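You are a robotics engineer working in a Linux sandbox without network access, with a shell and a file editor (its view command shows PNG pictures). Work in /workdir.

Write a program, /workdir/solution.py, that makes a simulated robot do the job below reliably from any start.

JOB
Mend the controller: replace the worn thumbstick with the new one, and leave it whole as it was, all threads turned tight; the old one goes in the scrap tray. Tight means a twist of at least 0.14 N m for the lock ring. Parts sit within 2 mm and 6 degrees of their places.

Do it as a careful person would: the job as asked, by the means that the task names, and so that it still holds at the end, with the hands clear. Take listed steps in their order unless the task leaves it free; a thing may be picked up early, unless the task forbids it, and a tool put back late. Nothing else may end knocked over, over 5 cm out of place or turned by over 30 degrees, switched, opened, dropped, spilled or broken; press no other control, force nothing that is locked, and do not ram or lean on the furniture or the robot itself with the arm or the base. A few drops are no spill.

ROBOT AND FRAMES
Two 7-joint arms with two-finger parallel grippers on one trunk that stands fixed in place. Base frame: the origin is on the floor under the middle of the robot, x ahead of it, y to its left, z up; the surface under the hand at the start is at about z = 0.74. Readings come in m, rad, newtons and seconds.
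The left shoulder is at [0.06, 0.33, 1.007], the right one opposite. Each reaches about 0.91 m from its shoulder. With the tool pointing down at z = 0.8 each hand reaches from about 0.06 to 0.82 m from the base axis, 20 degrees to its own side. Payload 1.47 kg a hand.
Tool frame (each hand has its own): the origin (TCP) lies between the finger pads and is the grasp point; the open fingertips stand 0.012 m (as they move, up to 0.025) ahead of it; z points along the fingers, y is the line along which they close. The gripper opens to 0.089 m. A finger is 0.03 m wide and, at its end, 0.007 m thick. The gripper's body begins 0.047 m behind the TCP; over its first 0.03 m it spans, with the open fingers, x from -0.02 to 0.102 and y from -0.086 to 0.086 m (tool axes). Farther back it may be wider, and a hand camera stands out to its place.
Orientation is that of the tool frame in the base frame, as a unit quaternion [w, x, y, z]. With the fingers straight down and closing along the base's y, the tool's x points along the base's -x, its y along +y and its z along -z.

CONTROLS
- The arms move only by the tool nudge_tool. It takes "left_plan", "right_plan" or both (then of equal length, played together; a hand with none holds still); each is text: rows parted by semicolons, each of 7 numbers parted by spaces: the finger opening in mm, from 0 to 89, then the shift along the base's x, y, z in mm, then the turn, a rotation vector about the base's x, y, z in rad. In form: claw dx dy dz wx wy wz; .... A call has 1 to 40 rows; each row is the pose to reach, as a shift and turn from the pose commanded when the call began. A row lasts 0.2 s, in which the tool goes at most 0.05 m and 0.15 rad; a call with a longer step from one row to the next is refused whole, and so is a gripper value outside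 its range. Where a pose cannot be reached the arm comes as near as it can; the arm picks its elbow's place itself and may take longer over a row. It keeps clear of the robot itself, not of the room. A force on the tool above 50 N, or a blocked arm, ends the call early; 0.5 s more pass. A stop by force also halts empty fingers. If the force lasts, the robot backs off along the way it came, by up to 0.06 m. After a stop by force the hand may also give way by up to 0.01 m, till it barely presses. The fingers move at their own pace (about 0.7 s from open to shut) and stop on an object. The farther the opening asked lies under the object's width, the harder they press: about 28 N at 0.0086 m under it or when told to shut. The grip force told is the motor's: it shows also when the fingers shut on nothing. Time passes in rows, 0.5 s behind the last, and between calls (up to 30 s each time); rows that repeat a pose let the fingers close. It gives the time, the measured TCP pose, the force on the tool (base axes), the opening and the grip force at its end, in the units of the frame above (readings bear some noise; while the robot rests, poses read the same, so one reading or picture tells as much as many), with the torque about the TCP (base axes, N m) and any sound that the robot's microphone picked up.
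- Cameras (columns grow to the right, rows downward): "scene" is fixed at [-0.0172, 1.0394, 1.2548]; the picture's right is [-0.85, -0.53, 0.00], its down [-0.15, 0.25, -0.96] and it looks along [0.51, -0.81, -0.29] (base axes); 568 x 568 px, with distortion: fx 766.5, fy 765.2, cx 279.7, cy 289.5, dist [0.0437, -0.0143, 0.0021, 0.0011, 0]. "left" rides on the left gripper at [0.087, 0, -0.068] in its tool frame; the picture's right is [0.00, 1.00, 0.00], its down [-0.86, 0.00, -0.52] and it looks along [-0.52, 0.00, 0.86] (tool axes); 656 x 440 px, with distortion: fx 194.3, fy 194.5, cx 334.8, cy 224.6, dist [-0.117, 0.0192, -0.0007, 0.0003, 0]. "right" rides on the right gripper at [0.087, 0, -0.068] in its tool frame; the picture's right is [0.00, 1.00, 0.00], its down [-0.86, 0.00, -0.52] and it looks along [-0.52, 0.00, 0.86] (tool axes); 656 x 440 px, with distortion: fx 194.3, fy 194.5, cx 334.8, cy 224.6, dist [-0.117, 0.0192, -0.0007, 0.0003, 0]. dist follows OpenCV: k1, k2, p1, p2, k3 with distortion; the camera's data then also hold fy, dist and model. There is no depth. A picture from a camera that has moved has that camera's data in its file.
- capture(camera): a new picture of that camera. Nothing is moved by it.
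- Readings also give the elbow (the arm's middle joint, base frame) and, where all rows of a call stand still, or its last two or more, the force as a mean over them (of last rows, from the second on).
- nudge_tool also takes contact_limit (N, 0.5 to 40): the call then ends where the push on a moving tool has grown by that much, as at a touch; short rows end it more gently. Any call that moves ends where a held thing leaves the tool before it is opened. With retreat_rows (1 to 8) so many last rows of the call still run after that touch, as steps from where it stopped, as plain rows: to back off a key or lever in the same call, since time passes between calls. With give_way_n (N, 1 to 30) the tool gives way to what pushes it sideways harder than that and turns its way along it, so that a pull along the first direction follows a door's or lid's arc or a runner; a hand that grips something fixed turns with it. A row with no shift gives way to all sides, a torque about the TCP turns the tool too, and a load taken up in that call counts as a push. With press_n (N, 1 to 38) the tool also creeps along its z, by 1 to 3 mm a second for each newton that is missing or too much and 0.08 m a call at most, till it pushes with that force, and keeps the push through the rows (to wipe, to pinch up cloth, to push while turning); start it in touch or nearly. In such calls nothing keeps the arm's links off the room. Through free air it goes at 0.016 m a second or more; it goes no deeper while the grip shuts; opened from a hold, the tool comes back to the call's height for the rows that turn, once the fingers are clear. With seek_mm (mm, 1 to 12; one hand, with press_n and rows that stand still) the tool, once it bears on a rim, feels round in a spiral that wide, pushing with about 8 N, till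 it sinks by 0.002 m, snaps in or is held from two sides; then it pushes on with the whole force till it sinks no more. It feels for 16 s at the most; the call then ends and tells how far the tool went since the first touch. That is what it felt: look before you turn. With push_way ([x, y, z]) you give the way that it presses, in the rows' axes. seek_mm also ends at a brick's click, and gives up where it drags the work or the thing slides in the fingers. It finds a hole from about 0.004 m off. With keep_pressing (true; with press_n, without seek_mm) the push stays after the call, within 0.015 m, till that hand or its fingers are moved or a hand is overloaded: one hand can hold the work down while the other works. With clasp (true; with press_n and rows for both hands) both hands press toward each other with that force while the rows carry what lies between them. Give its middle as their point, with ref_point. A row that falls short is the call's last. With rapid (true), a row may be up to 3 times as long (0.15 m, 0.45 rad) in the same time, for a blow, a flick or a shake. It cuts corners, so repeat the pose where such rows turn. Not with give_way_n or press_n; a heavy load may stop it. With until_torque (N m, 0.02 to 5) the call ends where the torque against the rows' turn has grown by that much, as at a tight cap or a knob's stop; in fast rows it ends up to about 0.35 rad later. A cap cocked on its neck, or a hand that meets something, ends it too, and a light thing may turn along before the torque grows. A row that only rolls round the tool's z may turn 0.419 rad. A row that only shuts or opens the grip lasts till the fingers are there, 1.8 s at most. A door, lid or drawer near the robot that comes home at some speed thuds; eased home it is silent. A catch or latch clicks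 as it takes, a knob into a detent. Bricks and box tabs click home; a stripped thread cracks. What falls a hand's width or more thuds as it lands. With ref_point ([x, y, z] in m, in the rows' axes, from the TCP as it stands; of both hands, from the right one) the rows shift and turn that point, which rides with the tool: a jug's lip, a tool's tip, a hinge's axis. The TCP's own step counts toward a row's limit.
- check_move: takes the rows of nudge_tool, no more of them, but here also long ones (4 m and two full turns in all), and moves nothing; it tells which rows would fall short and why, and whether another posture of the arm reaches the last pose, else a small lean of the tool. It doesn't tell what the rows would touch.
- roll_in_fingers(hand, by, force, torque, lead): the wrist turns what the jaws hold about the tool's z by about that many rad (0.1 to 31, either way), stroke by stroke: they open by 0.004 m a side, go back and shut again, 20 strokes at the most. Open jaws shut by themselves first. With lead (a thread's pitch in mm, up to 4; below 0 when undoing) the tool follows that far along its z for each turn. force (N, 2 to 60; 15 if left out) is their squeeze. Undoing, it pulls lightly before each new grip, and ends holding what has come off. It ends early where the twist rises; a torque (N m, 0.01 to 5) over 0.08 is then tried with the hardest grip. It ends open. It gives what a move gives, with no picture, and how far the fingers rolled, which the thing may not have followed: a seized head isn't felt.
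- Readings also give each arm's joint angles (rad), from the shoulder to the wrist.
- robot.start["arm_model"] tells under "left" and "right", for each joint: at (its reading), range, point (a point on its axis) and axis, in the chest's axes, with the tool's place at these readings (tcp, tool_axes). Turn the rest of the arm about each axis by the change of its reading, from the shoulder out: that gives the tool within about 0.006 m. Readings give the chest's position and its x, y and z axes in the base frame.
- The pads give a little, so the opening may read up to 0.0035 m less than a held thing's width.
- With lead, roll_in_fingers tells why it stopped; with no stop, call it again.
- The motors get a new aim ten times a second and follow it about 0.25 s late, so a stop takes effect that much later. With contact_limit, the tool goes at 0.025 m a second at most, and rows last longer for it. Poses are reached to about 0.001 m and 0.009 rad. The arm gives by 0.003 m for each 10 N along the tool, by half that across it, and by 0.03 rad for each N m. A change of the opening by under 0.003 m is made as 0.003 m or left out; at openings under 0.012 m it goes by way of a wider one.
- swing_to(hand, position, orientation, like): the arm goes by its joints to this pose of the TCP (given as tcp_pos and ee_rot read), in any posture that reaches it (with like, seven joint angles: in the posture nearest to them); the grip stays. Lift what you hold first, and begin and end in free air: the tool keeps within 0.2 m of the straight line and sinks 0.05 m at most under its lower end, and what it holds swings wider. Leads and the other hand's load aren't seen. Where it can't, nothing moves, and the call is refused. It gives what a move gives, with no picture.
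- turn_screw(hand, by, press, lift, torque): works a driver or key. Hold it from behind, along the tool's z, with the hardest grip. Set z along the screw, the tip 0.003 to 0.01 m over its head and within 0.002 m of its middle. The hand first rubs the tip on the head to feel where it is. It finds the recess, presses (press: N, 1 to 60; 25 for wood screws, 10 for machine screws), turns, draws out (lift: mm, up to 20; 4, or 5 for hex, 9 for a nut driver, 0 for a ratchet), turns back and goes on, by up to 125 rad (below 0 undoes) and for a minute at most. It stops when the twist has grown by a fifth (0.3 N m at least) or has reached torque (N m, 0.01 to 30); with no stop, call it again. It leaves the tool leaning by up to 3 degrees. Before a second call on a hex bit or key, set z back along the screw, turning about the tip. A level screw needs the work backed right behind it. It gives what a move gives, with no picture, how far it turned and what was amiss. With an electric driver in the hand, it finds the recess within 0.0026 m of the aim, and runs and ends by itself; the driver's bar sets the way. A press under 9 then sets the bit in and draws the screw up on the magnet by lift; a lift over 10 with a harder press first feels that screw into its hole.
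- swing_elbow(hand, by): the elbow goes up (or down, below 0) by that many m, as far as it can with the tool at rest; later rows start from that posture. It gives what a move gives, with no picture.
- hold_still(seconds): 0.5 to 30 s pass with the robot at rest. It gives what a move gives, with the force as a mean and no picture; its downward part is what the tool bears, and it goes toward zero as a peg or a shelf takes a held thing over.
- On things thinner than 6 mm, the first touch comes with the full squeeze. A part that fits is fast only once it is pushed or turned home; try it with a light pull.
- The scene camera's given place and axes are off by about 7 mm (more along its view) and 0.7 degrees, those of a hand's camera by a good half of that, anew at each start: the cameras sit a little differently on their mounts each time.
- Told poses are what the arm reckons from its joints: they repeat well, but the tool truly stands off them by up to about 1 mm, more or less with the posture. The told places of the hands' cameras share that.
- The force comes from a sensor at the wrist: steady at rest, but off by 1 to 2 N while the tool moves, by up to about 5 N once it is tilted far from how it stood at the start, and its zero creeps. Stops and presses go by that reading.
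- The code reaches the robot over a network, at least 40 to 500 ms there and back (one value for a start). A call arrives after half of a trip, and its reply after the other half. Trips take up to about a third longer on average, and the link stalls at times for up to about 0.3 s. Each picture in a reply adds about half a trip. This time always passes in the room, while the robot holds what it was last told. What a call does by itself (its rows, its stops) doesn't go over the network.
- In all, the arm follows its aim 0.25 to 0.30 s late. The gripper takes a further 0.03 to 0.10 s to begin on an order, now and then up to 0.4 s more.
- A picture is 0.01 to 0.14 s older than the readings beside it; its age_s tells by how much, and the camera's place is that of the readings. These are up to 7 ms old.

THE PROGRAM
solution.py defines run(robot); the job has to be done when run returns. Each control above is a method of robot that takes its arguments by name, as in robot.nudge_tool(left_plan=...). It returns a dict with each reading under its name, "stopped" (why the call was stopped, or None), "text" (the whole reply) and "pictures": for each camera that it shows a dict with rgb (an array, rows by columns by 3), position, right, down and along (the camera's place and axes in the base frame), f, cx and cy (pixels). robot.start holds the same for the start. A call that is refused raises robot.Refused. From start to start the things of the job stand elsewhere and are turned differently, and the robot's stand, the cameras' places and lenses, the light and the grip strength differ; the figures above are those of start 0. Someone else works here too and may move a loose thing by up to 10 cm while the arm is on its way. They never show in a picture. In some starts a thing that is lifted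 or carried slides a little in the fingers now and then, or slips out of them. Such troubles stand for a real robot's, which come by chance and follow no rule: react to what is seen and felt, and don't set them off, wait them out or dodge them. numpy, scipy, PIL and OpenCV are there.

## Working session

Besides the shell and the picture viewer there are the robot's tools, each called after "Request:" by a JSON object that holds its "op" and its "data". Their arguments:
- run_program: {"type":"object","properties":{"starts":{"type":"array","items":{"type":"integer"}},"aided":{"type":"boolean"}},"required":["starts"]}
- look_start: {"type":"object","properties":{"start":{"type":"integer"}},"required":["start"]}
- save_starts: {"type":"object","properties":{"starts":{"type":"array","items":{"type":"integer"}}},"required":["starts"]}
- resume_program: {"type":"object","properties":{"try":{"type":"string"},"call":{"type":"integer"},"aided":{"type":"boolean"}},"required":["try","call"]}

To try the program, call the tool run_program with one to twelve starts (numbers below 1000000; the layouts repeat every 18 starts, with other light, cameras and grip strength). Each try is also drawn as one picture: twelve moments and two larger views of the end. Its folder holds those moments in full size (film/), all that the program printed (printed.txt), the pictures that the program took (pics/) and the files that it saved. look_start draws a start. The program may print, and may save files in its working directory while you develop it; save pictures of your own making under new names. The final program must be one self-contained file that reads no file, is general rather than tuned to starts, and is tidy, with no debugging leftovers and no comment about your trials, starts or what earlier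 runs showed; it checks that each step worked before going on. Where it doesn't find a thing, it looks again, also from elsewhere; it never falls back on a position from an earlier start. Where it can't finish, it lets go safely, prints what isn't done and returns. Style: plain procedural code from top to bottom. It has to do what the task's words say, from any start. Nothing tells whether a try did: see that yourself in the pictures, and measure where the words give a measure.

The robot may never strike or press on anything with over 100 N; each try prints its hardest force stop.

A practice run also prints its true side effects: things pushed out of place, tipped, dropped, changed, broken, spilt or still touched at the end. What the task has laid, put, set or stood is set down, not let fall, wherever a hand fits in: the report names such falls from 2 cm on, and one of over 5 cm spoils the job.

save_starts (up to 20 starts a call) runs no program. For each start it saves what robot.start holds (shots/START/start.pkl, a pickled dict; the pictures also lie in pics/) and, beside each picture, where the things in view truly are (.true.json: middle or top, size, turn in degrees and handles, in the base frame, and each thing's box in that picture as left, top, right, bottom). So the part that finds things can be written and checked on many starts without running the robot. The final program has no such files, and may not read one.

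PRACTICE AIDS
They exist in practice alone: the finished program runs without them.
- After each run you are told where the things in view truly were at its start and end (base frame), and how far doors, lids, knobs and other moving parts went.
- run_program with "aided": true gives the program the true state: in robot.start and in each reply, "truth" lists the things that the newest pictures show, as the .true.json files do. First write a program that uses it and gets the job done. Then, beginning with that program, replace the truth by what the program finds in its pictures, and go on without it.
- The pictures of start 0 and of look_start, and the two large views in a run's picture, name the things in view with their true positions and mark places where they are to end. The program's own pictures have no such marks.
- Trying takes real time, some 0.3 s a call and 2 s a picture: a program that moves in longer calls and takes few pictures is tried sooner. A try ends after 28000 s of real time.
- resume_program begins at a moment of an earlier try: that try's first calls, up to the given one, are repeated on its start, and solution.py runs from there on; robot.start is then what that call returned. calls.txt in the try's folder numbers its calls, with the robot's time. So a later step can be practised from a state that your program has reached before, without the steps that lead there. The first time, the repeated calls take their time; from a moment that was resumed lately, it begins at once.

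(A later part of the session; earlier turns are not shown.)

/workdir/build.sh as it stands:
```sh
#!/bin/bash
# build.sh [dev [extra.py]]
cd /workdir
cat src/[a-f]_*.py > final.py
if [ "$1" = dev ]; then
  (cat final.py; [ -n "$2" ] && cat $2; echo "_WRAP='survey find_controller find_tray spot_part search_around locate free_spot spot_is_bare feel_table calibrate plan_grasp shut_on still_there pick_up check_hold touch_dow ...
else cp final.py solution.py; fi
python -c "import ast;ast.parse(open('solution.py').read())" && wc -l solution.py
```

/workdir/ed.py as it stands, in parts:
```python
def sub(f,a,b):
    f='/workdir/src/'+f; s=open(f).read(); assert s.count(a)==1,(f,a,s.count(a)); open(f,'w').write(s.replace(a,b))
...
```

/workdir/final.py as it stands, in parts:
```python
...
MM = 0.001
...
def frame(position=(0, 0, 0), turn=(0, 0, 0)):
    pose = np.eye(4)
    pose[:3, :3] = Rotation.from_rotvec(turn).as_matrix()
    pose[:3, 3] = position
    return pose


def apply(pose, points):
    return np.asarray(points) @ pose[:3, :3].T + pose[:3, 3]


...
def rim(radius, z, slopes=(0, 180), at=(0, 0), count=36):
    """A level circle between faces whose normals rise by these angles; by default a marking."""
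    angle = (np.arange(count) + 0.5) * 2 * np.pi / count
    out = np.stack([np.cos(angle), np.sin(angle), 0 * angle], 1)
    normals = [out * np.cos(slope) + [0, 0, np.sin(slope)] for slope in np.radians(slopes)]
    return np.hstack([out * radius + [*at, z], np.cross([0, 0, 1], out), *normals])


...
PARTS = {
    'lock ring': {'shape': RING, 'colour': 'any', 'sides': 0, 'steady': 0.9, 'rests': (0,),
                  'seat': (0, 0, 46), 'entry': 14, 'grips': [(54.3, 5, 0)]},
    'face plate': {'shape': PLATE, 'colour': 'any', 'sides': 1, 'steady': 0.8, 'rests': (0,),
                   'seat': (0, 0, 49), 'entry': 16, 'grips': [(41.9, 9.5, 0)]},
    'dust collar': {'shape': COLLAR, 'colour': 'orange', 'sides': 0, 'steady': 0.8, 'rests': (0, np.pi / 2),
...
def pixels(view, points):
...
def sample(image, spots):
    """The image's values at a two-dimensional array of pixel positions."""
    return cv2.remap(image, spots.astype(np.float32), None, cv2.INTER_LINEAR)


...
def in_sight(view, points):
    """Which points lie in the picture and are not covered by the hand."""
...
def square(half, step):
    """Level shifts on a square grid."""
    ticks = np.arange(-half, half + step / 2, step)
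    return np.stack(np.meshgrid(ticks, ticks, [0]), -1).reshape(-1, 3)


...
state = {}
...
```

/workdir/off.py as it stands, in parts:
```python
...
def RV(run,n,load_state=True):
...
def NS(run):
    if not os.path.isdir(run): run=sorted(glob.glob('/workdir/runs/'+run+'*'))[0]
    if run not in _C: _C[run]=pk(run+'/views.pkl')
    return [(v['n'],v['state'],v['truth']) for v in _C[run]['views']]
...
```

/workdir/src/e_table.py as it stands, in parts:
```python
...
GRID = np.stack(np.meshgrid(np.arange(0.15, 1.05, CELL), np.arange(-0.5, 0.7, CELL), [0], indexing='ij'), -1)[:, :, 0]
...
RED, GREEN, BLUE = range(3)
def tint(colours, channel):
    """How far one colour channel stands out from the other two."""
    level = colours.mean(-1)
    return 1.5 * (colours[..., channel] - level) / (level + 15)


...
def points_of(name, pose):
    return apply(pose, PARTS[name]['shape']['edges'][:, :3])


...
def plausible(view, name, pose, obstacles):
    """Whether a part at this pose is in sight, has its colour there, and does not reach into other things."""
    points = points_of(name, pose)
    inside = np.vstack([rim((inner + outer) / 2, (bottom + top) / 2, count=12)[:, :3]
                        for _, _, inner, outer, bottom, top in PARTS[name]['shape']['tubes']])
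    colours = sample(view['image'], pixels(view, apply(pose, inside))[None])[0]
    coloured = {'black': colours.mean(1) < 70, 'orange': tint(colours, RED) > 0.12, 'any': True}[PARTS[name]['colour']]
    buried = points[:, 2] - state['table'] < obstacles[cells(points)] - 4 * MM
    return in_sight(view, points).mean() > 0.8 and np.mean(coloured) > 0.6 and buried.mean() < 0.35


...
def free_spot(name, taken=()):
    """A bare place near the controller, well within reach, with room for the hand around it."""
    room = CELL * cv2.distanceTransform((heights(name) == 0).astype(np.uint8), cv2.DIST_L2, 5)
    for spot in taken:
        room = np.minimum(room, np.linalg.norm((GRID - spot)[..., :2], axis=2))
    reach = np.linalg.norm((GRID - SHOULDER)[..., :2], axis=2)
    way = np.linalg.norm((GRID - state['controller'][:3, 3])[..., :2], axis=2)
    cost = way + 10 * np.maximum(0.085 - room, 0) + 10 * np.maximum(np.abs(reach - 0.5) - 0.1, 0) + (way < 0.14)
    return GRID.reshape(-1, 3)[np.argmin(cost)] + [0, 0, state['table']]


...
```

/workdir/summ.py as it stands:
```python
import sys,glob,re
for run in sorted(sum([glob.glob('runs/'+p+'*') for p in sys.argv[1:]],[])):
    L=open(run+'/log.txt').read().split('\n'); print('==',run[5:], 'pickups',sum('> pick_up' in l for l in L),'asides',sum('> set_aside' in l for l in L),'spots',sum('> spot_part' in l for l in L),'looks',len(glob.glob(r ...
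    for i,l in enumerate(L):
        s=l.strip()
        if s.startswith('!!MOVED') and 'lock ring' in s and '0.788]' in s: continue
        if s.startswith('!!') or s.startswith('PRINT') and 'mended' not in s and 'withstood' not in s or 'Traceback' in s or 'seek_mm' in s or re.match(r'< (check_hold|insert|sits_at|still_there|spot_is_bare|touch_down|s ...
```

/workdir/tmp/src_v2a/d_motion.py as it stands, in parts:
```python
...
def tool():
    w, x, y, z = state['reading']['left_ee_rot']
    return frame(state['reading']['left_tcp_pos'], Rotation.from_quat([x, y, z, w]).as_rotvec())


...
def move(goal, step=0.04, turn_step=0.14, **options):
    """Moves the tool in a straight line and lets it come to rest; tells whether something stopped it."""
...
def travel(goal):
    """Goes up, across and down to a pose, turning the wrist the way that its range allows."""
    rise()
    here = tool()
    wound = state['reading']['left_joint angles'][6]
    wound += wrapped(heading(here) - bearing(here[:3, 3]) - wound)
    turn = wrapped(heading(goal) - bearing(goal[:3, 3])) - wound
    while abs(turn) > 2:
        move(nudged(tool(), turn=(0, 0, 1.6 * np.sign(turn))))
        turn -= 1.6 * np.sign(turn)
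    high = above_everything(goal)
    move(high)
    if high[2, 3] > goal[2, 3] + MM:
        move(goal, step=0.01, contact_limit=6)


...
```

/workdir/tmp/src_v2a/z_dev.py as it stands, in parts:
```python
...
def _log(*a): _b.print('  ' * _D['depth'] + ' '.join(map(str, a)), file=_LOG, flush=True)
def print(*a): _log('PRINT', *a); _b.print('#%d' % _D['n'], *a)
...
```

View /workdir/runs/016_start126/film.png

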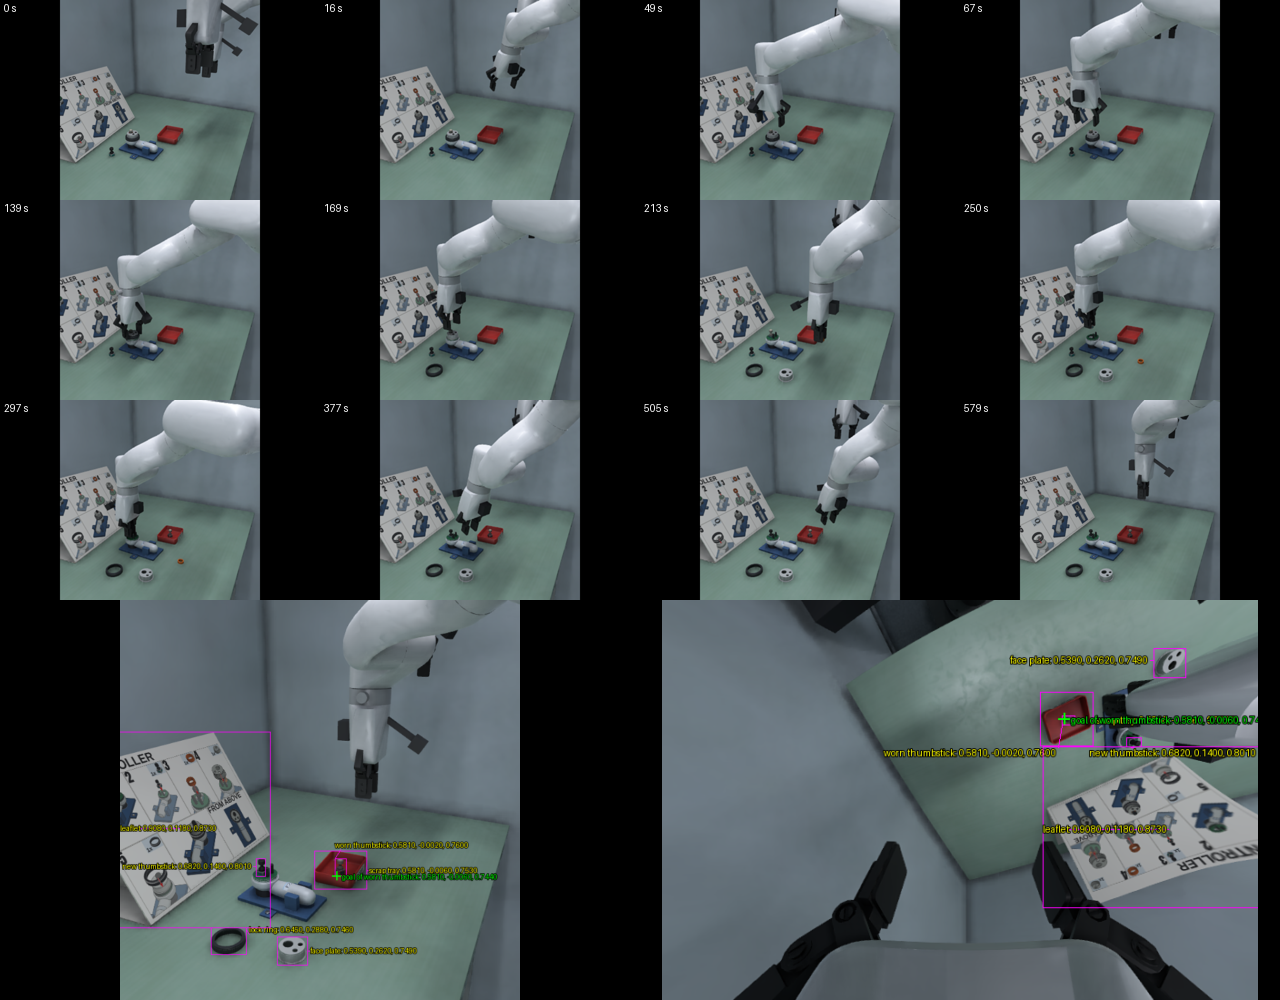

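```bash
cd /workdir && grep -n "pick_up (dust" runs/016_start126/log.txt; awk '/> put_in \(dust/{f=1} f' runs/016_start126/log.txt | cut -c1-220 | head -90; cat runs/016_start126/printed.txt | tail -5
```

```text
282:  > pick_up (dust collar)
316:  > pick_up (dust collar)
> put_in (dust collar)
  > pick_up (dust collar)
    > locate (dust collar)
      #126 t=317.1 nudge <[418.  164.3 854.7] yaw -25.0 up 163.1> F [-0.1, -0.8, 0.1] Tz 0.03 gap 0.0291 0.1 q7 0.089   
      > spot_part (view#127, dust collar)
        fit (view#127) <[472.6 139.6 740. ] yaw 0.0 up 0.0> q=0.81 [0.03 0.2  0.  ] [0. 0. 0.] 
      < spot_part <[472.6 139.6 740. ] yaw 0.0 up 0.0> 0.4s T [0.473, 0.14, 0.744] -90.0 0 
    < locate view#127 5.4s T [0.473, 0.14, 0.744] -90.0 0 
    > plan_grasp (dust collar, ())
    < plan_grasp (<[476.6 139.6 766.5] yaw 0.0 up 180.0>, (21.6, 5.3, 4), True) 0.0s T [0.473, 0.14, 0.744] -90.0 0 
    #128 t=318.8 nudge <[418.1 164.3 854.7] yaw -25.0 up 163.1> F [0.1, -0.6, 0.1] Tz 0.01 gap 0.0333 0.1 q7 0.089   
    #129 t=320.9 nudge <[476.1 139.7 854.6] yaw 0.1 up 179.6> F [-0.2, -0.2, 0.2] Tz 0.01 gap 0.0333 0.1 q7 0.408   
    #130 t=325.0 nudge <[476.6 140.1 783.1] yaw 0.1 up 179.6> F [-0.1, -0.5, 0.3] Tz 0.01 gap 0.0333 0.0 q7 0.363   {'contact_limit': 6}
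    #131 t=326.4 nudge <[476.8 140.1 783.1] yaw 0.1 up 179.8> F [0.1, -0.2, 0.5] Tz 0.01 gap 0.0333 0.1 q7 0.353   {'contact_limit': 8}
    #132 t=327.9 nudge <[477.7 139.3 783.2] yaw -0.5 up 179.8> F [-0.3, -0.5, 0.3] Tz 0.01 gap 0.0333 0.1 q7 0.346   {'contact_limit': 8}
    #133 t=329.3 nudge <[476.1 139.6 783.4] yaw 0.1 up 179.7> F [-0.7, -0.1, 0.4] Tz 0.0 gap 0.0333 0.1 q7 0.365   {'contact_limit': 8}
    > still_there (view#134, dust collar)
      fit (view#134) <[472.9 139.6 740. ] yaw 0.0 up 0.0> q=0.82 [0.24 0.03 0.  ] [0. 0. 0.] 
    < still_there True 0.0s T [0.473, 0.14, 0.744] -90.0 0 
    fit (view#127, view#134) <[472.8 139.6 740. ] yaw 0.0 up 0.0> q=0.80 [0.15 0.02 0.  ] [0. 0. 0.] 
    #135 t=332.6 nudge <[477.5 139.5 766.6] yaw 0.1 up 179.5> F [-0.2, -0.2, 0.3] Tz 0.01 gap 0.0333 0.1 q7 0.332   {'contact_limit': 4}
    #136 t=334.1 nudge <[476.5 140.  766.3] yaw 0.1 up 179.7> F [-0.4, -0.3, 0.2] Tz 0.0 gap 0.0333 0.0 q7 0.342   {'contact_limit': 8}
    > still_there (view#137, dust collar)
      fit (view#137) <[472.9 139.4 740. ] yaw 0.0 up 0.0> q=0.78 [ 0.1  -0.24  0.  ] [0. 0. 0.] 
    < still_there True 0.0s T [0.473, 0.14, 0.744] -90.0 0 
    > shut_on (dust collar, <[472.8 139.6 740. ] yaw 0.0 up 0.0>, (21.6, 5.3, 4), 0.0015)
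      #138 t=335.3 nudge <[476.5 140.  766.3] yaw 0.1 up 179.7> F [-0.1, -0.2, 0.2] Tz 0.0 gap 0.0216 22.1 q7 0.342   
    < shut_on True 1.1s T [0.473, 0.14, 0.744] -90.0 0 <[-3.5  0.  26.3] yaw 0.0 up 179.7>
    #139 t=339.2 nudge <[476.7 139.5 854.5] yaw 0.1 up 179.7> F [-0.2, -0.5, 0.2] Tz 0.01 gap 0.0216 22.1 q7 0.4   
  < pick_up True 26.5s T [0.473, 0.14, 0.832] -90.0 0 
  > insert ()
    #140 t=340.8 nudge <[643.  140.  854.6] yaw 0.1 up 179.5> F [-0.2, -0.2, 0.4] Tz 0.01 gap 0.0101 0.1 q7 0.234 stopped in row 5 (left hand): the held thing left the tool; the commanded pose is now the   
    !!SLIDE #140 dust collar [-3.56 -0.51 22.52] [-395.93   90.21  157.77] [0.246, 0.049, 0.7] 20.0 92 0.0101
    PRINT The dust collar slipped out of the fingers.
  < insert None 1.9s  
  > pick_up (dust collar)
    > locate (dust collar)
      #141 t=342.8 nudge <[581.7 158.8 855.1] yaw -18.3 up 162.8> F [-0.3, -0.4, -0.1] Tz 0.01 gap 0.0101 0.0 q7 -0.054   
      released dust collar [0.246, 0.049, 0.7] 20.0 92
      > spot_part (view#142, dust collar)
      < spot_part None 1.4s T [0.246, 0.049, 0.7] 20.0 92 
      > search_around (dust collar)
        #143 t=345.8 nudge <[602.8 218.7 864.8] yaw -11.6 up 162.9> F [-0.3, -0.1, -0.1] Tz 0.0 gap 0.0101 0.1 q7 -0.08   
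        #145 t=348.1 nudge <[562.8  98.4 864.6] yaw -24.6 up 162.6> F [-0.1, -0.5, 0.4] Tz 0.01 gap 0.0101 0.0 q7 -0.033   
        #147 t=349.9 nudge <[582.7 158.7 865.5] yaw -18.0 up 163.1> F [-0.1, -0.3, 0.4] Tz 0.0 gap 0.0101 0.1 q7 -0.052   
        fit (view#144, view#146, view#148) <[599.8  54.2 753. ] yaw -88.5 up 69.2> q=0.41 [-0.59 -0.87 -1.22] [-2.52  1.11  4.69] 
        fit (view#144, view#146, view#148) <[599.8  54.1 752.9] yaw -124.4 up 69.5> q=0.41 [-0.02 -0.03 -0.11] [ 0.36 -0.1   0.16] 
        fit (view#144, view#146, view#148) <[585.1  55.3 759. ] yaw -89.8 up 69.1> q=0.35 [ 0.18 -0.58 -1.11] [-2.55  1.31  3.91] 
        fit (view#144, view#146, view#148) <[585.1  54.7 757.4] yaw 150.4 up 68.6> q=0.33 [-0.03 -0.58 -1.52] [-0.56 -0.07 -0.1 ] 
        fit (view#144, view#146, view#148) <[617.1  41.8 757. ] yaw -168.7 up 100.1> q=0.35 [ 0.86 -0.79 -2.45] [-1.15  4.85 -3.76] 
        fit (view#144, view#146, view#148) <[617.3  41.  756. ] yaw -165.4 up 100.7> q=0.35 [ 0.15 -0.72 -1.07] [-1.19  0.41 -2.49] 
        fit (view#144, view#146, view#148) <[595.6  62.3 774.2] yaw -76.2 up 68.3> q=0.30 [0.72 0.11 2.16] [-2.73 -3.33 -8.09] 
        fit (view#144, view#146, view#148) <[595.   62.7 775.7] yaw -114.4 up 69.0> q=0.31 [-0.54  0.42  1.48] [ 0.66 -0.26 -0.19] 
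        fit (view#144, view#146, view#148) <[592.6  54.6 755.5] yaw -75.3 up 70.0> q=0.36 [ 2.39 -0.28  1.32] [-1.06 -3.4  -8.92] 
        fit (view#144, view#146, view#148) <[592.3  54.2 754.6] yaw -42.0 up 69.5> q=0.39 [-0.27 -0.44 -0.9 ] [-0.47 -0.01 -0.39] 
        fit (view#144, view#146, view#148) <[600.6  56.2 756.4] yaw -90.8 up 71.1> q=0.31 [-1.48 -0.52 -1.76] [-0.51  0.92  1.86] 
        fit (view#144, view#146, view#148) <[600.1  54.3 753.3] yaw 23.6 up 69.1> q=0.41 [-0.55 -1.9  -3.09] [-2.12  0.87  2.7 ] 
        fit (view#144, view#146, view#148) <[620.5  49.5 756.8] yaw -150.8 up 71.2> q=0.27 [0.08 0.78 2.61] [ 0.01  0.44 -0.1 ] 
        fit (view#144, view#146, view#148) <[620.5  49.8 757.4] yaw 125.2 up 72.3> q=0.26 [0.03 0.34 0.57] [ 0.91 -0.65  0.68] 
        fit (view#144, view#146, view#148) <[567.4  54.3 760.6] yaw -89.7 up 69.7> q=0.39 [-1.97 -0.75 -4.97] [-1.93  1.34  4.17] 
        fit (view#144, view#146, view#148) <[566.6  54.2 760.6] yaw 179.3 up 69.8> q=0.39 [-0.79 -0.08 -0.02] [-0.01  0.27  0.45] 
        fit (view#144, view#146, view#148) <[553.2  49.7 752. ] yaw -76.3 up 69.1> q=0.42 [1.26 1.9  3.72] [-1.98 -3.31 -8.85] 
        fit (view#144, view#146, view#148) <[553.5  49.9 752.3] yaw 41.1 up 68.0> q=0.42 [0.25 0.19 0.21] [-1.07  0.16 -0.17] 
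        fit (view#144, view#146, view#148) <[555.6  53.4 761.4] yaw -75.4 up 70.3> q=0.36 [-0.42  1.63  3.19] [-0.84 -2.78 -7.55] 
        fit (view#144, view#146, view#148) <[555.   53.4 761.4] yaw 7.4 up 70.2> q=0.35 [-0.53 -0.04 -0.  ] [-0.05 -0.02 -0.1 ] 
        fit (view#144, view#146, view#148) <[623.7  44.3 756.8] yaw -164.5 up 79.1> q=0.34 [ 0.42 -0.17 -1.39] [ 1.38 -7.39 -1.81] 
        fit (view#144, view#146, view#148) <[623.9  42.8 755.5] yaw 67.1 up 79.3> q=0.36 [ 0.25 -1.5  -1.3 ] [-0.58 -0.31 -3.15] 
        fit (view#144, view#146, view#148) <[549.1  43.2 752.9] yaw -62.1 up 94.9> q=0.30 [ 0.12 -0.3  -1.54] [-0.24  0.72  6.3 ] 
        fit (view#144, view#146, view#148) <[548.8  43.  753.2] yaw -159.3 up 94.3> q=0.29 [-0.31 -0.17  0.3 ] [0.39 0.48 0.98] 
        fit (view#144, view#146, view#148) <[558.   53.  778.4] yaw -55.5 up 92.2> q=0.19 [-1.47 -1.   -0.32] [ 2.69  1.22 -1.82] 
        fit (view#144, view#146, view#148) <[558.   52.7 777.5] yaw 29.4 up 90.7> q=0.19 [ 0.03 -0.34 -0.93] [ 1.41  0.41 -1.58] 
        fit (view#144, view#146, view#148) <[580.2  61.7 769.6] yaw -90.1 up 51.6> q=0.22 [0.24 2.48 4.89] [2.83 2.32 2.72] 
        fit (view#144, view#146, view#148) <[580.7  62.4 770.4] yaw 32.4 up 53.2> q=0.23 [0.53 0.66 0.86] [ 1.64 -0.28 -0.68] 
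      < search_around (<[566.6  54.2 760.6] yaw 179.3 up 69.8>, view#148) 38.9s T [0.246, 0.049, 0.7] 20.0 92 
    < locate view#148 44.1s T [0.246, 0.049, 0.7] 20.0 92 
    > plan_grasp (dust collar, ())
    < plan_grasp (<[568.   38.3 787.7] yaw -84.8 up 180.0>, (21.6, 17, 0), False) 0.0s T [0.246, 0.049, 0.7] 20.0 92 
    #149 t=376.6 nudge <[582.7 158.6 865.5] yaw -18.0 up 163.1> F [0.2, -0.4, 0.4] Tz 0.01 gap 0.0333 0.1 q7 -0.052   
    #150 t=379.7 nudge <[567.4  38.8 854.7] yaw -84.8 up 179.8> F [-0.4, -0.4, 0.6] Tz 0.0 gap 0.0333 0.0 q7 -0.922   
    #151 t=382.7 nudge <[568.   38.2 809. ] yaw -84.8 up 179.8> F [-0.3, -0.5, 0.4] Tz 0.01 gap 0.0333 0.1 q7 -0.93   {'contact_limit': 6}
    > still_there (view#152, dust collar)
      fit (view#152) <[566.2  53.2 760.6] yaw -178.6 up 69.8> q=0.10 [-0.38 -1.05  0.  ] [-0.    0.    2.14] 
    < still_there False 0.0s T [0.246, 0.049, 0.7] 20.0 92 
    > locate (dust collar)
      #153 t=385.6 nudge <[567.9  37.8 855.2] yaw -84.8 up 179.8> F [-0.2, -0.3, 0.6] Tz 0.0 gap 0.0333 0.0 q7 -0.932   
      #154 t=388.4 nudge <[513.9  82.4 854.5] yaw -28.9 up 162.9> F [-0.2, -0.3, 0.2] Tz 0.01 gap 0.0333 0.1 q7 -0.023   
      > spot_part (view#155, dust collar)
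      < spot_part None 1.2s T [0.246, 0.049, 0.7] 20.0 92 
      > search_around (dust collar)
        #156 t=391.5 nudge <[544.3 138.7 865.2] yaw -21.6 up 162.8> F [0.5, -0.3, 0.0] Tz 0.0 gap 0.0333 0.1 q7 -0.021   
#140 The dust collar slipped out of the fingers.
#236 Stopped: the dust collar could not be picked up. Not done: put in the dust collar, put in the face plate, screw on the lock ring.
```

```bash
cd /workdir && cat > t19.py <<'E'
from off import *
for run in sorted(glob.glob('runs/016*')):
    out=[];tr=[]
    for n,st,T in NS(run):
        if 'dust collar' in T and T['dust collar']['centre'][2]<0.746 and T['dust collar']['centre'][2]>0.74 and st['held']!='dust collar':
            v=RV(run,n); pose=frame(np.array(T['dust collar']['centre'])*[1,1,0]+[0,0,0.74])
            if not in_sight(v,points_of('dust collar',pose)).all(): continue
            inside=rim(9.15*MM,3.5*MM,count=12)[:,:3]
            c=sample(v['image'],pixels(v,apply(pose,inside))[None])[0]
            out.append((np.percentile(tint(c,RED),35),np.percentile((c[:,1]-c[:,2])/(c.mean(1)+15),35),*np.median(c,0)))
            pts=apply(state['tray'],square(0.03,0.01)+[0,0,0.004]); pts=pts[in_sight(v,pts)]
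            if len(pts):
                c=sample(v['image'],pixels(v,pts)[None])[0]; tr.append((np.median(tint(c,RED)),np.percentile((c[:,1]-c[:,2])/(c.mean(1)+15),65),*np.median(c,0)))
    print(run,len(out),'collar min',np.min(out,0),'med',np.median(out,0)); print('    tray med',np.median(tr,0),'max',np.max(tr,0))
E
python t19.py; grep -h -B3 -A3 "SLIDE" runs/01[3-5]*/log.txt | grep -E "SLIDE|nudge" | cut -c1-200
```

```text
runs/016_start117 6 collar min [ 0.53  0.25 40.41 21.56  5.59] med [ 0.71  0.36 95.36 56.53 25.08]
    tray med [  0.97   0.06 109.18  35.94  32.45] max [  1.04   0.07 109.99  37.82  34.31]
runs/016_start122 10 collar min [ 0.53  0.25 42.39 22.4   6.48] med [ 0.7   0.35 85.49 45.63 18.59]
    tray med [  0.98   0.04 116.61  40.8   37.44] max [  1.02   0.05 131.84  46.07  43.28]
runs/016_start124 10 collar min [ 0.56  0.26 43.92 21.11  5.72] med [ 0.73  0.33 78.69 43.07 16.14]
    tray med [  0.99   0.05 109.26  36.49  33.25] max [  1.09   0.06 118.73  42.26  39.22]
runs/016_start125 8 collar min [ 0.53  0.24 45.98 24.47  6.84] med [ 0.74  0.37 78.79 44.22 17.95]
    tray med [ 0.96  0.05 91.67 31.28 27.94] max [ 1.02  0.06 98.4  32.35 29.08]
runs/016_start126 6 collar min [ 0.51  0.24 33.64 15.9   4.51] med [ 0.64  0.34 85.44 48.12 20.46]
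    tray med [  1.02   0.04 119.93  40.26  36.74] max [  1.05   0.05 143.15  49.11  44.98]
runs/016_start13 11 collar min [ 0.51  0.24 28.91 13.5   3.23] med [ 0.59  0.31 72.36 43.53 21.74]
    tray med [ 0.91  0.05 98.09 35.4  32.13] max [  1.07   0.05 142.29  51.31  47.28]
    #224 t=536.7 nudge <[625.8  39.4 811.9] yaw -0.3 up 179.8> F [0.0, 0.1, 0.6] Tz 0.02 gap 0.0544 22.9 q7 0.562 stopped in row 10 touch   {'contact_limit': 5}
    #225 t=550.3 nudge <[628.4  40.1 805.1] yaw -0.1 up 178.5> F [0.0, 0.0, 0.4] Tz 0.01 gap 0.0544 23.6 q7 0.552 stopped in row 4 (left hand): it sank and bears again, or is held from two sides; the 
    !!SLIDE #225 lock ring [ 0.2   0.33 16.9 ] [-3.06  0.13 13.18] [0.625, 0.04, 0.792] -93.0 0 0.0544
    #226 t=551.5 nudge <[628.4  40.1 805.1] yaw -0.1 up 178.5> F [0.0, 0.0, 0.0] Tz 0.0 gap 0.0664 0.0 q7 0.552   
    #188 t=449.3 nudge <[674.6  39.7 820.1] yaw 0.3 up 179.7> F [0.4, -0.3, 0.4] Tz 0.02 gap 0.042 24.7 q7 0.499 stopped in row 10 touch   {'contact_limit': 5}
    #189 t=460.1 nudge <[675.8  40.4 814.7] yaw 0.2 up 179.5> F [0.1, -0.3, 0.8] Tz 0.02 gap 0.042 25.4 q7 0.49 stopped in row 4 (left hand): it sank and bears again, or is held from two sides; the co
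    !!SLIDE #189 face plate [ 0.44 -0.37 19.1 ] [-0.7 -0.7 16.7] [0.675, 0.041, 0.798] -90.0 0 0.042
    #190 t=461.3 nudge <[675.9  40.  814.7] yaw 0.2 up 179.6> F [0.1, -0.2, 0.3] Tz 0.02 gap 0.054 0.1 q7 0.49   
      #111 t=281.6 nudge <[483.1 -54.9 874.9] yaw -0.0 up 168.7> F [0.0, -0.1, -0.2] Tz 0.0 gap 0.014 27.7 q7 0.929   
      #112 t=285.4 nudge <[483.3 -54.9 799.7] yaw -0.5 up 168.6> F [0.0, -0.4, 0.3] Tz 0.0 gap 0.002 0.2 q7 0.969 stopped in row 10 (left hand): the held thing left the tool; the commanded pose is now
      !!SLIDE #112 new thumbstick [-2.4  -0.77 32.05] [-0.43 31.96 52.69] [0.493, -0.087, 0.748] 179.0 95 0.002
    #113 t=288.2 nudge <[483.2 -55.2 855.1] yaw -0.4 up 168.6> F [0.3, -0.2, -0.3] Tz 0.0 gap 0.002 0.1 q7 0.932   
```

```bash
cd /workdir && python - <<'E'
from ed import *
sub('e_table.py',"""    coloured = {'black': colours.mean(1) < 70, 'orange': tint(colours, RED) > 0.12, 'any': True}[PARTS[name]['colour']]
""","""    orange = (tint(colours, RED) > 0.15) & (tint(colours, GREEN) - tint(colours, BLUE) > 0.2)
    coloured = {'black': colours.mean(1) < 70, 'orange': orange, 'any': True}[PARTS[name]['colour']]
""")
sub('e_table.py','''    """A bare place near the controller, well within reach, with room for the hand around it."""''','''    """A bare place beside the controller's head, well within reach, with room for the hand around it."""''')
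sub('e_table.py',"""    way = np.linalg.norm((GRID - state['controller'][:3, 3])[..., :2], axis=2)
    cost = way + 10 * np.maximum(0.085 - room, 0) + 10 * np.maximum(np.abs(reach - 0.5) - 0.1, 0) + (way < 0.14)
""","""    ahead, aside, _ = np.moveaxis(apply(np.linalg.inv(state['controller']), GRID), -1, 0)
    way = np.hypot(ahead, aside)
    cost = way + 10 * np.maximum(0.085 - room, 0) + 10 * np.maximum(np.abs(reach - 0.5) - 0.1, 0) + (way < 0.14)
    cost += np.maximum(-ahead - np.abs(aside), 0)
""")
sub('d_motion.py',"""    move(high)
""","""    move(high, step=0.02 if state['held'] else 0.04)
""")
E
sed -i 's/check_hold|insert|sits_at/check_hold|sits_at/' summ.py
cat > hook_drop.py <<'E'


# ---- practice only: let go of things on the way, to try the recovery
_H = {'rng': None, 'left': None, 'seen': {}, 'name': None}
_P_DROP = 0.4
_act0 = act
def act(control, **kw):
    if _H['rng'] is None: _H['rng'] = np.random.default_rng(int(abs(state['reading']['left_tcp_pos'][0]) * 1e4 + state['reading']['pictures']['left']['rgb'].sum() % 100000))
    if state['held'] != _H['name']:
        _H['name'] = state['held']; _H['left'] = None
        if state['held']:
            key = (state['held'], 'new thumbstick' in state['seated'])
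            if key not in _H['seen'] and _H['rng'].random() < _P_DROP: _H['left'] = _H['rng'].uniform(0.02, 0.33)
            _H['seen'][key] = 1
    if control == 'nudge_tool' and state['held'] and _H['left'] is not None and 'press_n' not in kw:
        rows = np.array([[float(x) for x in r.split()] for r in kw['left_plan'].split(';')])
        dist = np.linalg.norm(rows[:, 1:4], axis=1) * MM
        if dist[-1] > _H['left']:
            k = int(np.argmax(dist > _H['left'])); _H['left'] = None
            rows = rows[:k + 2].copy(); rows[max(k - 1, 0):, 0] = state['width'] / MM + 12
            _log('!!DROP', state['held'], np.round(tool()[:3, 3] + rows[k, 1:4] * MM, 3))
            _act0('nudge_tool', left_plan='; '.join(' '.join(f'{n:.4f}' for n in row) for row in rows))
            r = _act0('nudge_tool', left_plan=f"{state['opening'] / MM:.1f} 0 0 0 0 0 0")
            r['stopped'] = 'the held thing left the tool'
            return r
        _H['left'] -= dist[-1]
    return _act0(control, **kw)
E
./build.sh dev hook_drop.py
```

```text
1302 solution.py
```

Request:
{"op": "run_program", "data": {"starts": [127,128,129,130,131,132,133,134], "aided": true}}

```text
start 127: the program ran to its end; ended at 344 s after 143 calls; force stops 0; side effects: none; picture: runs/017_start127/film.png
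truly, at the start (base frame, m): new thumbstick middle [0.581, -0.005, 0.756], turned 81.0 degrees; face plate middle [0.625, 0.14, 0.798], turned -90.0 degrees; lock ring middle [0.625, 0.14, 0.788], turned -90.0 degrees; worn thumbstick middle [0.632, 0.14, 0.8], turned -90.0 degrees; scrap tray top [0.642, -0.126, 0.744], turned 78.0 degrees; scrap tray middle [0.642, -0.126, 0.753], turned 78.0 degrees
truly, at the end (base frame, m): new thumbstick middle [0.581, -0.005, 0.756], turned 81.0 degrees; dust collar middle [0.632, 0.14, 0.799], turned -90.0 degrees; face plate middle [0.625, 0.14, 0.798], turned -90.0 degrees; lock ring middle [0.632, 0.33, 0.746], turned 109.0 degrees; worn thumbstick middle [0.632, 0.14, 0.8], turned -90.0 degrees; scrap tray top [0.642, -0.126, 0.744], turned 78.0 degrees; scrap tray middle [0.642, -0.126, 0.753], turned 78.0 degrees
#50 The lock ring slipped out of the fingers.
#141 Stopped: the lock ring was not found. Not done: take off the lock ring, take off the face plate, take off the dust collar, scrap the worn thumbstick, put in the new thumbstick, put in the dust collar, put in the face plate, screw on the lock ring.

start 128: the program ran to its end; ended at 382 s after 155 calls; force stops 0; side effects: service worn was dropped, not set down; picture: runs/017_start128/film.png
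truly, at the start (base frame, m): new thumbstick middle [0.535, 0.025, 0.756], turned 61.0 degrees; face plate middle [0.625, 0.09, 0.798], turned -90.0 degrees; lock ring middle [0.625, 0.09, 0.788], turned -90.0 degrees; worn thumbstick middle [0.632, 0.09, 0.8], turned -90.0 degrees; scrap tray top [0.601, -0.104, 0.744], turned -43.0 degrees; scrap tray middle [0.601, -0.104, 0.753], turned -43.0 degrees
truly, at the end (base frame, m): new thumbstick middle [0.535, 0.025, 0.756], turned 61.0 degrees; dust collar middle [0.469, -0.044, 0.744], turned -91.0 degrees; face plate middle [0.532, 0.226, 0.749], turned -89.0 degrees; lock ring middle [0.645, 0.229, 0.746], turned -91.0 degrees; worn thumbstick middle [0.615, 0.033, 0.748], turned -107.0 degrees; scrap tray top [0.601, -0.104, 0.744], turned -43.0 degrees; scrap tray middle [0.601, -0.104, 0.753], turned -43.0 degrees
#67 The face plate slipped out of the fingers.
#100 The dust collar slipped out of the fingers.
#129 The worn thumbstick slipped out of the fingers.
#151 Stopped: the worn thumbstick was not found. Not done: scrap the worn thumbstick, put in the new thumbstick, put in the dust collar, put in the face plate, screw on the lock ring.

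start 129: the program ran to its end; ended at 214 s after 74 calls; force stops 0; side effects: service ring is still touched; picture: runs/017_start129/film.png
truly, at the start (base frame, m): new thumbstick middle [0.517, -0.048, 0.756], turned 174.0 degrees; face plate middle [0.625, 0.09, 0.798], turned -90.0 degrees; lock ring middle [0.625, 0.09, 0.788], turned -90.0 degrees; worn thumbstick middle [0.632, 0.09, 0.8], turned -90.0 degrees; scrap tray top [0.677, -0.04, 0.744], turned -91.0 degrees
truly, at the end (base frame, m): new thumbstick middle [0.517, -0.048, 0.756], turned 174.0 degrees; dust collar middle [0.632, 0.09, 0.799], turned -90.0 degrees; face plate middle [0.625, 0.09, 0.798], turned -90.0 degrees; lock ring middle [0.445, 0.462, 1.024], turned -71.0 degrees; worn thumbstick middle [0.632, 0.09, 0.8], turned -90.0 degrees; scrap tray top [0.677, -0.04, 0.744], turned -91.0 degrees
#49 The lock ring slipped out of the fingers.
#72 Stopped: the lock ring was not found. Not done: take off the lock ring, take off the face plate, take off the dust collar, scrap the worn thumbstick, put in the new thumbstick, put in the dust collar, put in the face plate, screw on the lock ring.

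start 130: the program ran to its end; ended at 463 s after 174 calls; force stops 0; side effects: none; picture: runs/017_start130/film.png
truly, at the start (base frame, m): new thumbstick middle [0.614, 0.023, 0.756], turned 138.0 degrees; face plate middle [0.675, 0.14, 0.798], turned -90.0 degrees; lock ring middle [0.675, 0.14, 0.788], turned -90.0 degrees; worn thumbstick middle [0.682, 0.14, 0.8], turned -90.0 degrees; scrap tray top [0.635, -0.15, 0.744], turned 169.0 degrees; scrap tray middle [0.635, -0.15, 0.753], turned 169.0 degrees
truly, at the end (base frame, m): new thumbstick middle [0.619, 0.016, 0.756], turned 133.0 degrees; dust collar middle [0.61, 0.04, 0.751], turned -99.0 degrees; face plate middle [0.552, 0.265, 0.749], turned -91.0 degrees; lock ring middle [0.658, 0.287, 0.746], turned -89.0 degrees; worn thumbstick middle [0.682, 0.14, 0.801], turned -90.0 degrees; scrap tray top [0.635, -0.15, 0.744], turned 169.0 degrees; scrap tray middle [0.635, -0.15, 0.753], turned 169.0 degrees; leaflet middle [0.871, 0.238, 0.873], turned -76.0 degrees
#81 The dust collar slipped out of the fingers.
#171 Stopped: the dust collar could not be picked up. Not done: take off the dust collar, scrap the worn thumbstick, put in the new thumbstick, put in the dust collar, put in the face plate, screw on the lock ring.

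start 131: the program ran to its end; ended at 733 s after 298 calls; force stops 0; side effects: none; picture: runs/017_start131/film.png
truly, at the start (base frame, m): new thumbstick middle [0.706, -0.094, 0.756], turned -179.0 degrees; face plate middle [0.625, -0.01, 0.798], turned -90.0 degrees; lock ring middle [0.625, -0.01, 0.788], turned -90.0 degrees; worn thumbstick middle [0.632, -0.01, 0.8], turned -90.0 degrees; scrap tray top [0.65, -0.195, 0.744], turned -91.0 degrees; scrap tray middle [0.65, -0.195, 0.753], turned -91.0 degrees
truly, at the end (base frame, m): new thumbstick middle [0.632, -0.01, 0.801], turned 179.0 degrees; face plate middle [0.626, -0.01, 0.798], turned -90.0 degrees; lock ring middle [0.625, -0.01, 0.788], turned -122.0 degrees; worn thumbstick middle [0.651, -0.191, 0.76], turned -131.0 degrees; scrap tray top [0.65, -0.195, 0.744], turned -91.0 degrees; leaflet middle [0.846, -0.091, 0.873], turned -95.0 degrees; scrap tray middle [0.65, -0.195, 0.753], turned -91.0 degrees
#47 The lock ring slipped out of the fingers.
#85 The face plate slipped out of the fingers.
#229 The face plate slipped out of the fingers.
#294 The controller is mended, and the worn thumbstick is in the scrap tray.

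start 132: the program ran to its end; ended at 381 s after 118 calls; force stops 0; side effects: none; picture: runs/017_start132/film.png
truly, at the start (base frame, m): new thumbstick middle [0.482, -0.099, 0.756], turned -148.0 degrees; face plate middle [0.625, 0.09, 0.798], turned -90.0 degrees; lock ring middle [0.625, 0.09, 0.788], turned -90.0 degrees; worn thumbstick middle [0.632, 0.09, 0.8], turned -90.0 degrees; scrap tray top [0.677, -0.08, 0.744], turned -16.0 degrees
truly, at the end (base frame, m): new thumbstick middle [0.482, -0.099, 0.756], turned -148.0 degrees; dust collar middle [0.572, 0.317, 0.744], turned -90.0 degrees; face plate middle [0.518, 0.217, 0.749], turned -91.0 degrees; lock ring middle [0.638, 0.23, 0.746], turned -91.0 degrees; worn thumbstick middle [0.711, -0.026, 0.748], turned 20.0 degrees; scrap tray top [0.677, -0.081, 0.744], turned -16.0 degrees
#94 The worn thumbstick slipped out of the fingers.
#116 Stopped: the worn thumbstick was not found. Not done: scrap the worn thumbstick, put in the new thumbstick, put in the dust collar, put in the face plate, screw on the lock ring.

start 133: the program ran to its end; ended at 647 s after 293 calls; force stops 0; side effects: none; picture: runs/017_start133/film.png
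truly, at the start (base frame, m): new thumbstick middle [0.775, 0.025, 0.756], turned -179.0 degrees; face plate middle [0.725, 0.14, 0.798], turned -90.0 degrees; lock ring middle [0.725, 0.14, 0.788], turned -90.0 degrees; worn thumbstick middle [0.732, 0.14, 0.8], turned -90.0 degrees; scrap tray top [0.691, -0.106, 0.744], turned 3.0 degrees
truly, at the end (base frame, m): new thumbstick middle [0.732, 0.14, 0.801], turned -180.0 degrees; face plate middle [0.725, 0.14, 0.798], turned -90.0 degrees; lock ring middle [0.725, 0.14, 0.788], turned -90.0 degrees; worn thumbstick middle [0.685, -0.102, 0.76], turned -125.0 degrees; scrap tray top [0.692, -0.106, 0.744], turned 3.0 degrees; leaflet middle [0.945, 0.033, 0.873], turned -97.0 degrees; scrap tray middle [0.692, -0.106, 0.753], turned 3.0 degrees
#68 The face plate slipped out of the fingers.
#96 The dust collar slipped out of the fingers.
#220 The face plate slipped out of the fingers.
#289 The controller is mended, and the worn thumbstick is in the scrap tray.

start 134: the program ran to its end; ended at 787 s after 321 calls; force stops 0; side effects: none; picture: runs/017_start134/film.png
truly, at the start (base frame, m): new thumbstick middle [0.651, -0.017, 0.756], turned -159.0 degrees; face plate middle [0.625, 0.04, 0.798], turned -90.0 degrees; lock ring middle [0.625, 0.04, 0.788], turned -90.0 degrees; worn thumbstick middle [0.632, 0.04, 0.8], turned -90.0 degrees; scrap tray top [0.608, -0.154, 0.744], turned -105.0 degrees; scrap tray middle [0.608, -0.154, 0.753], turned -105.0 degrees
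truly, at the end (base frame, m): new thumbstick middle [0.632, 0.04, 0.801], turned -180.0 degrees; dust collar middle [0.632, 0.04, 0.799], turned -90.0 degrees; face plate middle [0.625, 0.04, 0.798], turned -90.0 degrees; lock ring middle [0.626, 0.182, 0.746], turned 56.0 degrees; worn thumbstick middle [0.602, -0.148, 0.752], turned -41.0 degrees; scrap tray top [0.609, -0.154, 0.744], turned -105.0 degrees; scrap tray middle [0.609, -0.154, 0.753], turned -105.0 degrees
#43 The lock ring slipped out of the fingers.
#98 The dust collar slipped out of the fingers.
#135 The worn thumbstick slipped out of the fingers.
#190 The new thumbstick slipped out of the fingers.
#316 Stopped: the lock ring was not found. Not done: screw on the lock ring.
```

```bash
cd /workdir && python summ.py 017 | cut -c1-160
```

```text
== 017_start127 pickups 1 asides 1 spots 18 looks 47
   !!DROP lock ring [0.64 0.28 0.83]
   !!SLIDE #50 lock ring [-0.87  0.46 17.7 ] [-10.98 -50.68  69.66] [0.632, 0.33, 0.746] 109.0 180 0.0425
   PRINT The lock ring slipped out of the fingers.
   < touch_down False 5.3s
   < still_there False 0.0s T [0.632, 0.33, 0.746] 109.0 180
   < still_there False 0.0s T [0.632, 0.33, 0.746] 109.0 180
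   < still_there False 0.0s T [0.632, 0.33, 0.746] 109.0 180
   < still_there False 0.0s T [0.632, 0.33, 0.746] 109.0 180
   PRINT Stopped: the lock ring was not found. Not done: take off the lock ring, take off the face plate, take off the dust collar, scrap the worn thumbstick, p
== 017_start128 pickups 2 asides 5 spots 14 looks 35
   !!DROP face plate [0.53 0.23 0.78]
   !!SLIDE #67 face plate [-0.81  1.38 21.59] [-15.5    0.51  33.21] [0.516, 0.227, 0.749] -90.0 0 0.03
   PRINT The face plate slipped out of the fingers.
   < touch_down False 4.4s
   !!DROP dust collar [ 0.47 -0.04  0.84]
   !!SLIDE #100 dust collar [-4.94  0.81 21.59] [-0.4  -5.82 91.91] [0.474, -0.036, 0.744] -91.0 0 0.0092
   PRINT The dust collar slipped out of the fingers.
   < touch_down False 4.5s
   !!DROP worn thumbstick [ 0.62 -0.    0.86]
   !!SLIDE #129 worn thumbstick [-4.04  1.67 13.69] [-23.29 -50.16 109.42] [0.615, 0.033, 0.748] -107.0 95 0.004
   PRINT The worn thumbstick slipped out of the fingers.
   PRINT Stopped: the worn thumbstick was not found. Not done: scrap the worn thumbstick, put in the new thumbstick, put in the dust collar, put in the face pla
== 017_start129 pickups 1 asides 1 spots 12 looks 25
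   !!DROP lock ring [0.64 0.23 0.76]
   PRINT The lock ring slipped out of the fingers.
   < touch_down False 13.8s
   !!MOVED #51 lock ring [0.636, 0.23, 0.833] -90.0 -> [0.583, 0.239, 0.839] -100.0 17 tcp [0.5799, 0.2394, 0.8554]
   !!MOVED #53 lock ring [0.583, 0.239, 0.839] -100.0 -> [0.595, 0.302, 0.849] -93.0 17 tcp [0.5918, 0.302, 0.8653]
   !!MOVED #55 lock ring [0.595, 0.302, 0.849] -93.0 -> [0.573, 0.176, 0.849] -107.0 17 tcp [0.5701, 0.177, 0.8653]
   !!MOVED #57 lock ring [0.573, 0.176, 0.849] -107.0 -> [0.584, 0.24, 0.849] -100.0 17 tcp [0.5809, 0.2404, 0.865]
   !!MOVED #59 lock ring [0.584, 0.24, 0.849] -100.0 -> [0.503, 0.303, 0.924] -93.0 17 tcp [0.4996, 0.3033, 0.9408]
   !!MOVED #61 lock ring [0.503, 0.303, 0.924] -93.0 -> [0.549, 0.103, 0.923] -115.0 17 tcp [0.5455, 0.1046, 0.9398]
   !!MOVED #63 lock ring [0.548, 0.103, 0.923] -115.0 -> [0.556, -0.064, 0.924] -128.0 17 tcp [0.5531, -0.0625, 0.9409]
   !!MOVED #65 lock ring [0.556, -0.064, 0.924] -128.0 -> [0.372, 0.131, 0.924] -123.0 17 tcp [0.3698, 0.1328, 0.9399]
   !!MOVED #67 lock ring [0.372, 0.131, 0.924] -123.0 -> [0.625, 0.23, 0.924] -100.0 17 tcp [0.6213, 0.2303, 0.9401]
   !!MOVED #69 lock ring [0.625, 0.23, 0.924] -100.0 -> [0.464, -0.156, 0.924] -140.0 17 tcp [0.4616, -0.1535, 0.9406]
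   !!MOVED #71 lock ring [0.464, -0.156, 0.924] -140.0 -> [0.446, 0.462, 0.924] -71.0 17 tcp [0.4428, 0.4606, 0.9403]
   PRINT Stopped: the lock ring was not found. Not done: take off the lock ring, take off the face plate, take off the dust collar, scrap the worn thumbstick, p
   !!MOVED #73 lock ring [0.446, 0.462, 0.924] -71.0 -> [0.445, 0.461, 1.024] -71.0 17 tcp [0.4425, 0.4606, 1.0406]
== 017_start130 pickups 1 asides 3 spots 10 looks 38
   !!DROP dust collar [0.62 0.07 0.86]
   !!SLIDE #81 dust collar [-3.89 -0.37 23.48] [  5.68  17.03 104.06] [0.608, 0.041, 0.751] -97.0 90 0.0091
   PRINT The dust collar slipped out of the fingers.
   < still_there False 0.0s T [0.607, 0.039, 0.75] -100.0 90
   < shut_on False 2.2s T [0.61, 0.04, 0.751] -99.0 90 <[-4.1  0.  26.7] yaw 0.0 up 179.8>
   PRINT Stopped: the dust collar could not be picked up. Not done: take off the dust collar, scrap the worn thumbstick, put in the new thumbstick, put in the d
== 017_start131 pickups 7 asides 6 spots 11 looks 59
   !!DROP lock ring [0.62 0.04 0.85]
   !!SLIDE #47 lock ring [ 0.97  0.06 17.59] [-13.72  59.99  56.9 ] [0.637, 0.0, 0.799] -54.0 51 0.0424
   PRINT The lock ring slipped out of the fingers.
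   !!DROP face plate [0.61 0.   0.85]
   !!SLIDE #85 face plate [ 0.13 -0.5  20.9 ] [25.25 28.1  54.5 ] [0.626, -0.01, 0.801] -66.0 9 0.03
   PRINT The face plate slipped out of the fingers.
   < check_hold False 0.1s T [0.515, 0.115, 0.837] -67.0 9 <[-0.1  0.  30.5] yaw 0.1 up 179.8>
   #177 t=457.5 nudge <[636.1  -9.6 814.4] yaw -0.7 up 179.0> F [-6.6, -2.8, 8.8] Tz 0.07 gap 0.0172 27.4 q7 0.644   {'press_n': 8, 'seek_mm': 3}
   !!DROP face plate [0.51 0.11 0.82]
   PRINT The face plate slipped out of the fingers.
== 017_start132 pickups 0 asides 3 spots 12 looks 27
   !!DROP worn thumbstick [0.65 0.01 0.86]
   !!SLIDE #94 worn thumbstick [-3.82  0.58 12.69] [ 48.66  -0.06 113.72] [0.711, -0.026, 0.748] 20.0 95 0.0039
   PRINT The worn thumbstick slipped out of the fingers.
   PRINT Stopped: the worn thumbstick was not found. Not done: scrap the worn thumbstick, put in the new thumbstick, put in the dust collar, put in the face pla
== 017_start133 pickups 8 asides 6 spots 12 looks 58
   !!DROP face plate [0.58 0.02 0.82]
   !!SLIDE #68 face plate [ 0.44  0.6  20.8 ] [11.4   1.91 60.38] [0.587, 0.02, 0.749] -89.0 0 0.03
   PRINT The face plate slipped out of the fingers.
   < touch_down False 3.5s
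   !!DROP dust collar [0.64 0.23 0.85]
   !!SLIDE #96 dust collar [-3.8  -0.12 23.  ] [ 15.69  31.27 110.99] [0.64, 0.217, 0.744] -87.0 0 0.0091
   PRINT The dust collar slipped out of the fingers.
   !!DROP face plate [0.62 0.06 0.85]
   !!SLIDE #220 face plate [-0.46  0.68 21.1 ] [-10.66  39.5  105.69] [0.625, 0.031, 0.749] -104.0 0 0.03
   PRINT The face plate slipped out of the fingers.
== 017_start134 pickups 9 asides 6 spots 26 looks 75
   !!DROP lock ring [0.62 0.1  0.85]
   PRINT The lock ring slipped out of the fingers.
   !!MOVED #57 lock ring [0.625, 0.041, 0.837] -22.0 -> [0.607, 0.164, 0.746] 57.0 180 tcp [0.6049, 0.1652, 0.7623]
   < check_hold False 0.1s T [0.626, 0.181, 0.831] 57.0 180 <[ 0.7  0.  23.1] yaw 0.0 up 179.7>
   !!DROP dust collar [ 0.5  -0.08  0.81]
   !!SLIDE #98 dust collar [-2.82  0.97 22.43] [ -8.34 -13.13  54.04] [0.49, -0.067, 0.744] -90.0 0 0.0091
   PRINT The dust collar slipped out of the fingers.
   < touch_down False 6.2s
   !!DROP worn thumbstick [ 0.6  -0.15  0.77]
   !!SLIDE #135 worn thumbstick [-3.25  0.7  13.36] [ 4.73  0.51 11.38] [0.609, -0.151, 0.761] -131.0 0 0.0169
   PRINT The worn thumbstick slipped out of the fingers.
   < touch_down False 10.7s
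   !!MOVED #137 worn thumbstick [0.609, -0.151, 0.843] -131.0 -> [0.564, -0.112, 0.843] -131.0 14 tcp [0.5588, -0.1061, 0.8541]
   < lies_in_tray False 11.7s T [0.564, -0.112, 0.843] -131.0 14
   !!MOVED #139 worn thumbstick [0.564, -0.112, 0.843] -131.0 -> [0.513, -0.066, 0.843] -131.0 14 tcp [0.5073, -0.0599, 0.8541]
   !!MOVED #141 worn thumbstick [0.513, -0.066, 0.843] -131.0 -> [0.537, -0.142, 0.75] -144.0 94 tcp [0.5073, -0.06, 0.8543]
   < still_there False 0.0s T [0.534, -0.142, 0.748] -101.0 95
   !!DROP new thumbstick [ 0.65 -0.02  0.85]
   PRINT The new thumbstick slipped out of the fingers.
   #232 t=596.6 nudge <[635.3  41.  813.5] yaw 0.3 up 179.5> F [-1.1, 0.8, 1.6] Tz -0.02 gap 0.0169 23.5 q7 0.494 stopped in row 4 (left hand): it sank and bear
   #283 t=714.3 nudge <[625.5  41.2 815.7] yaw -0.1 up 179.3> F [0.2, 0.5, 0.4] Tz -0.02 gap 0.0421 23.7 q7 0.524 stopped in row 4 (left hand): it sank and bear
   !!SLIDE #283 face plate [ 1.05  1.43 19.79] [-0.39  1.38 17.69] [0.625, 0.04, 0.798] -90.0 0 0.0421
   PRINT Stopped: the lock ring was not found. Not done: screw on the lock ring.
```

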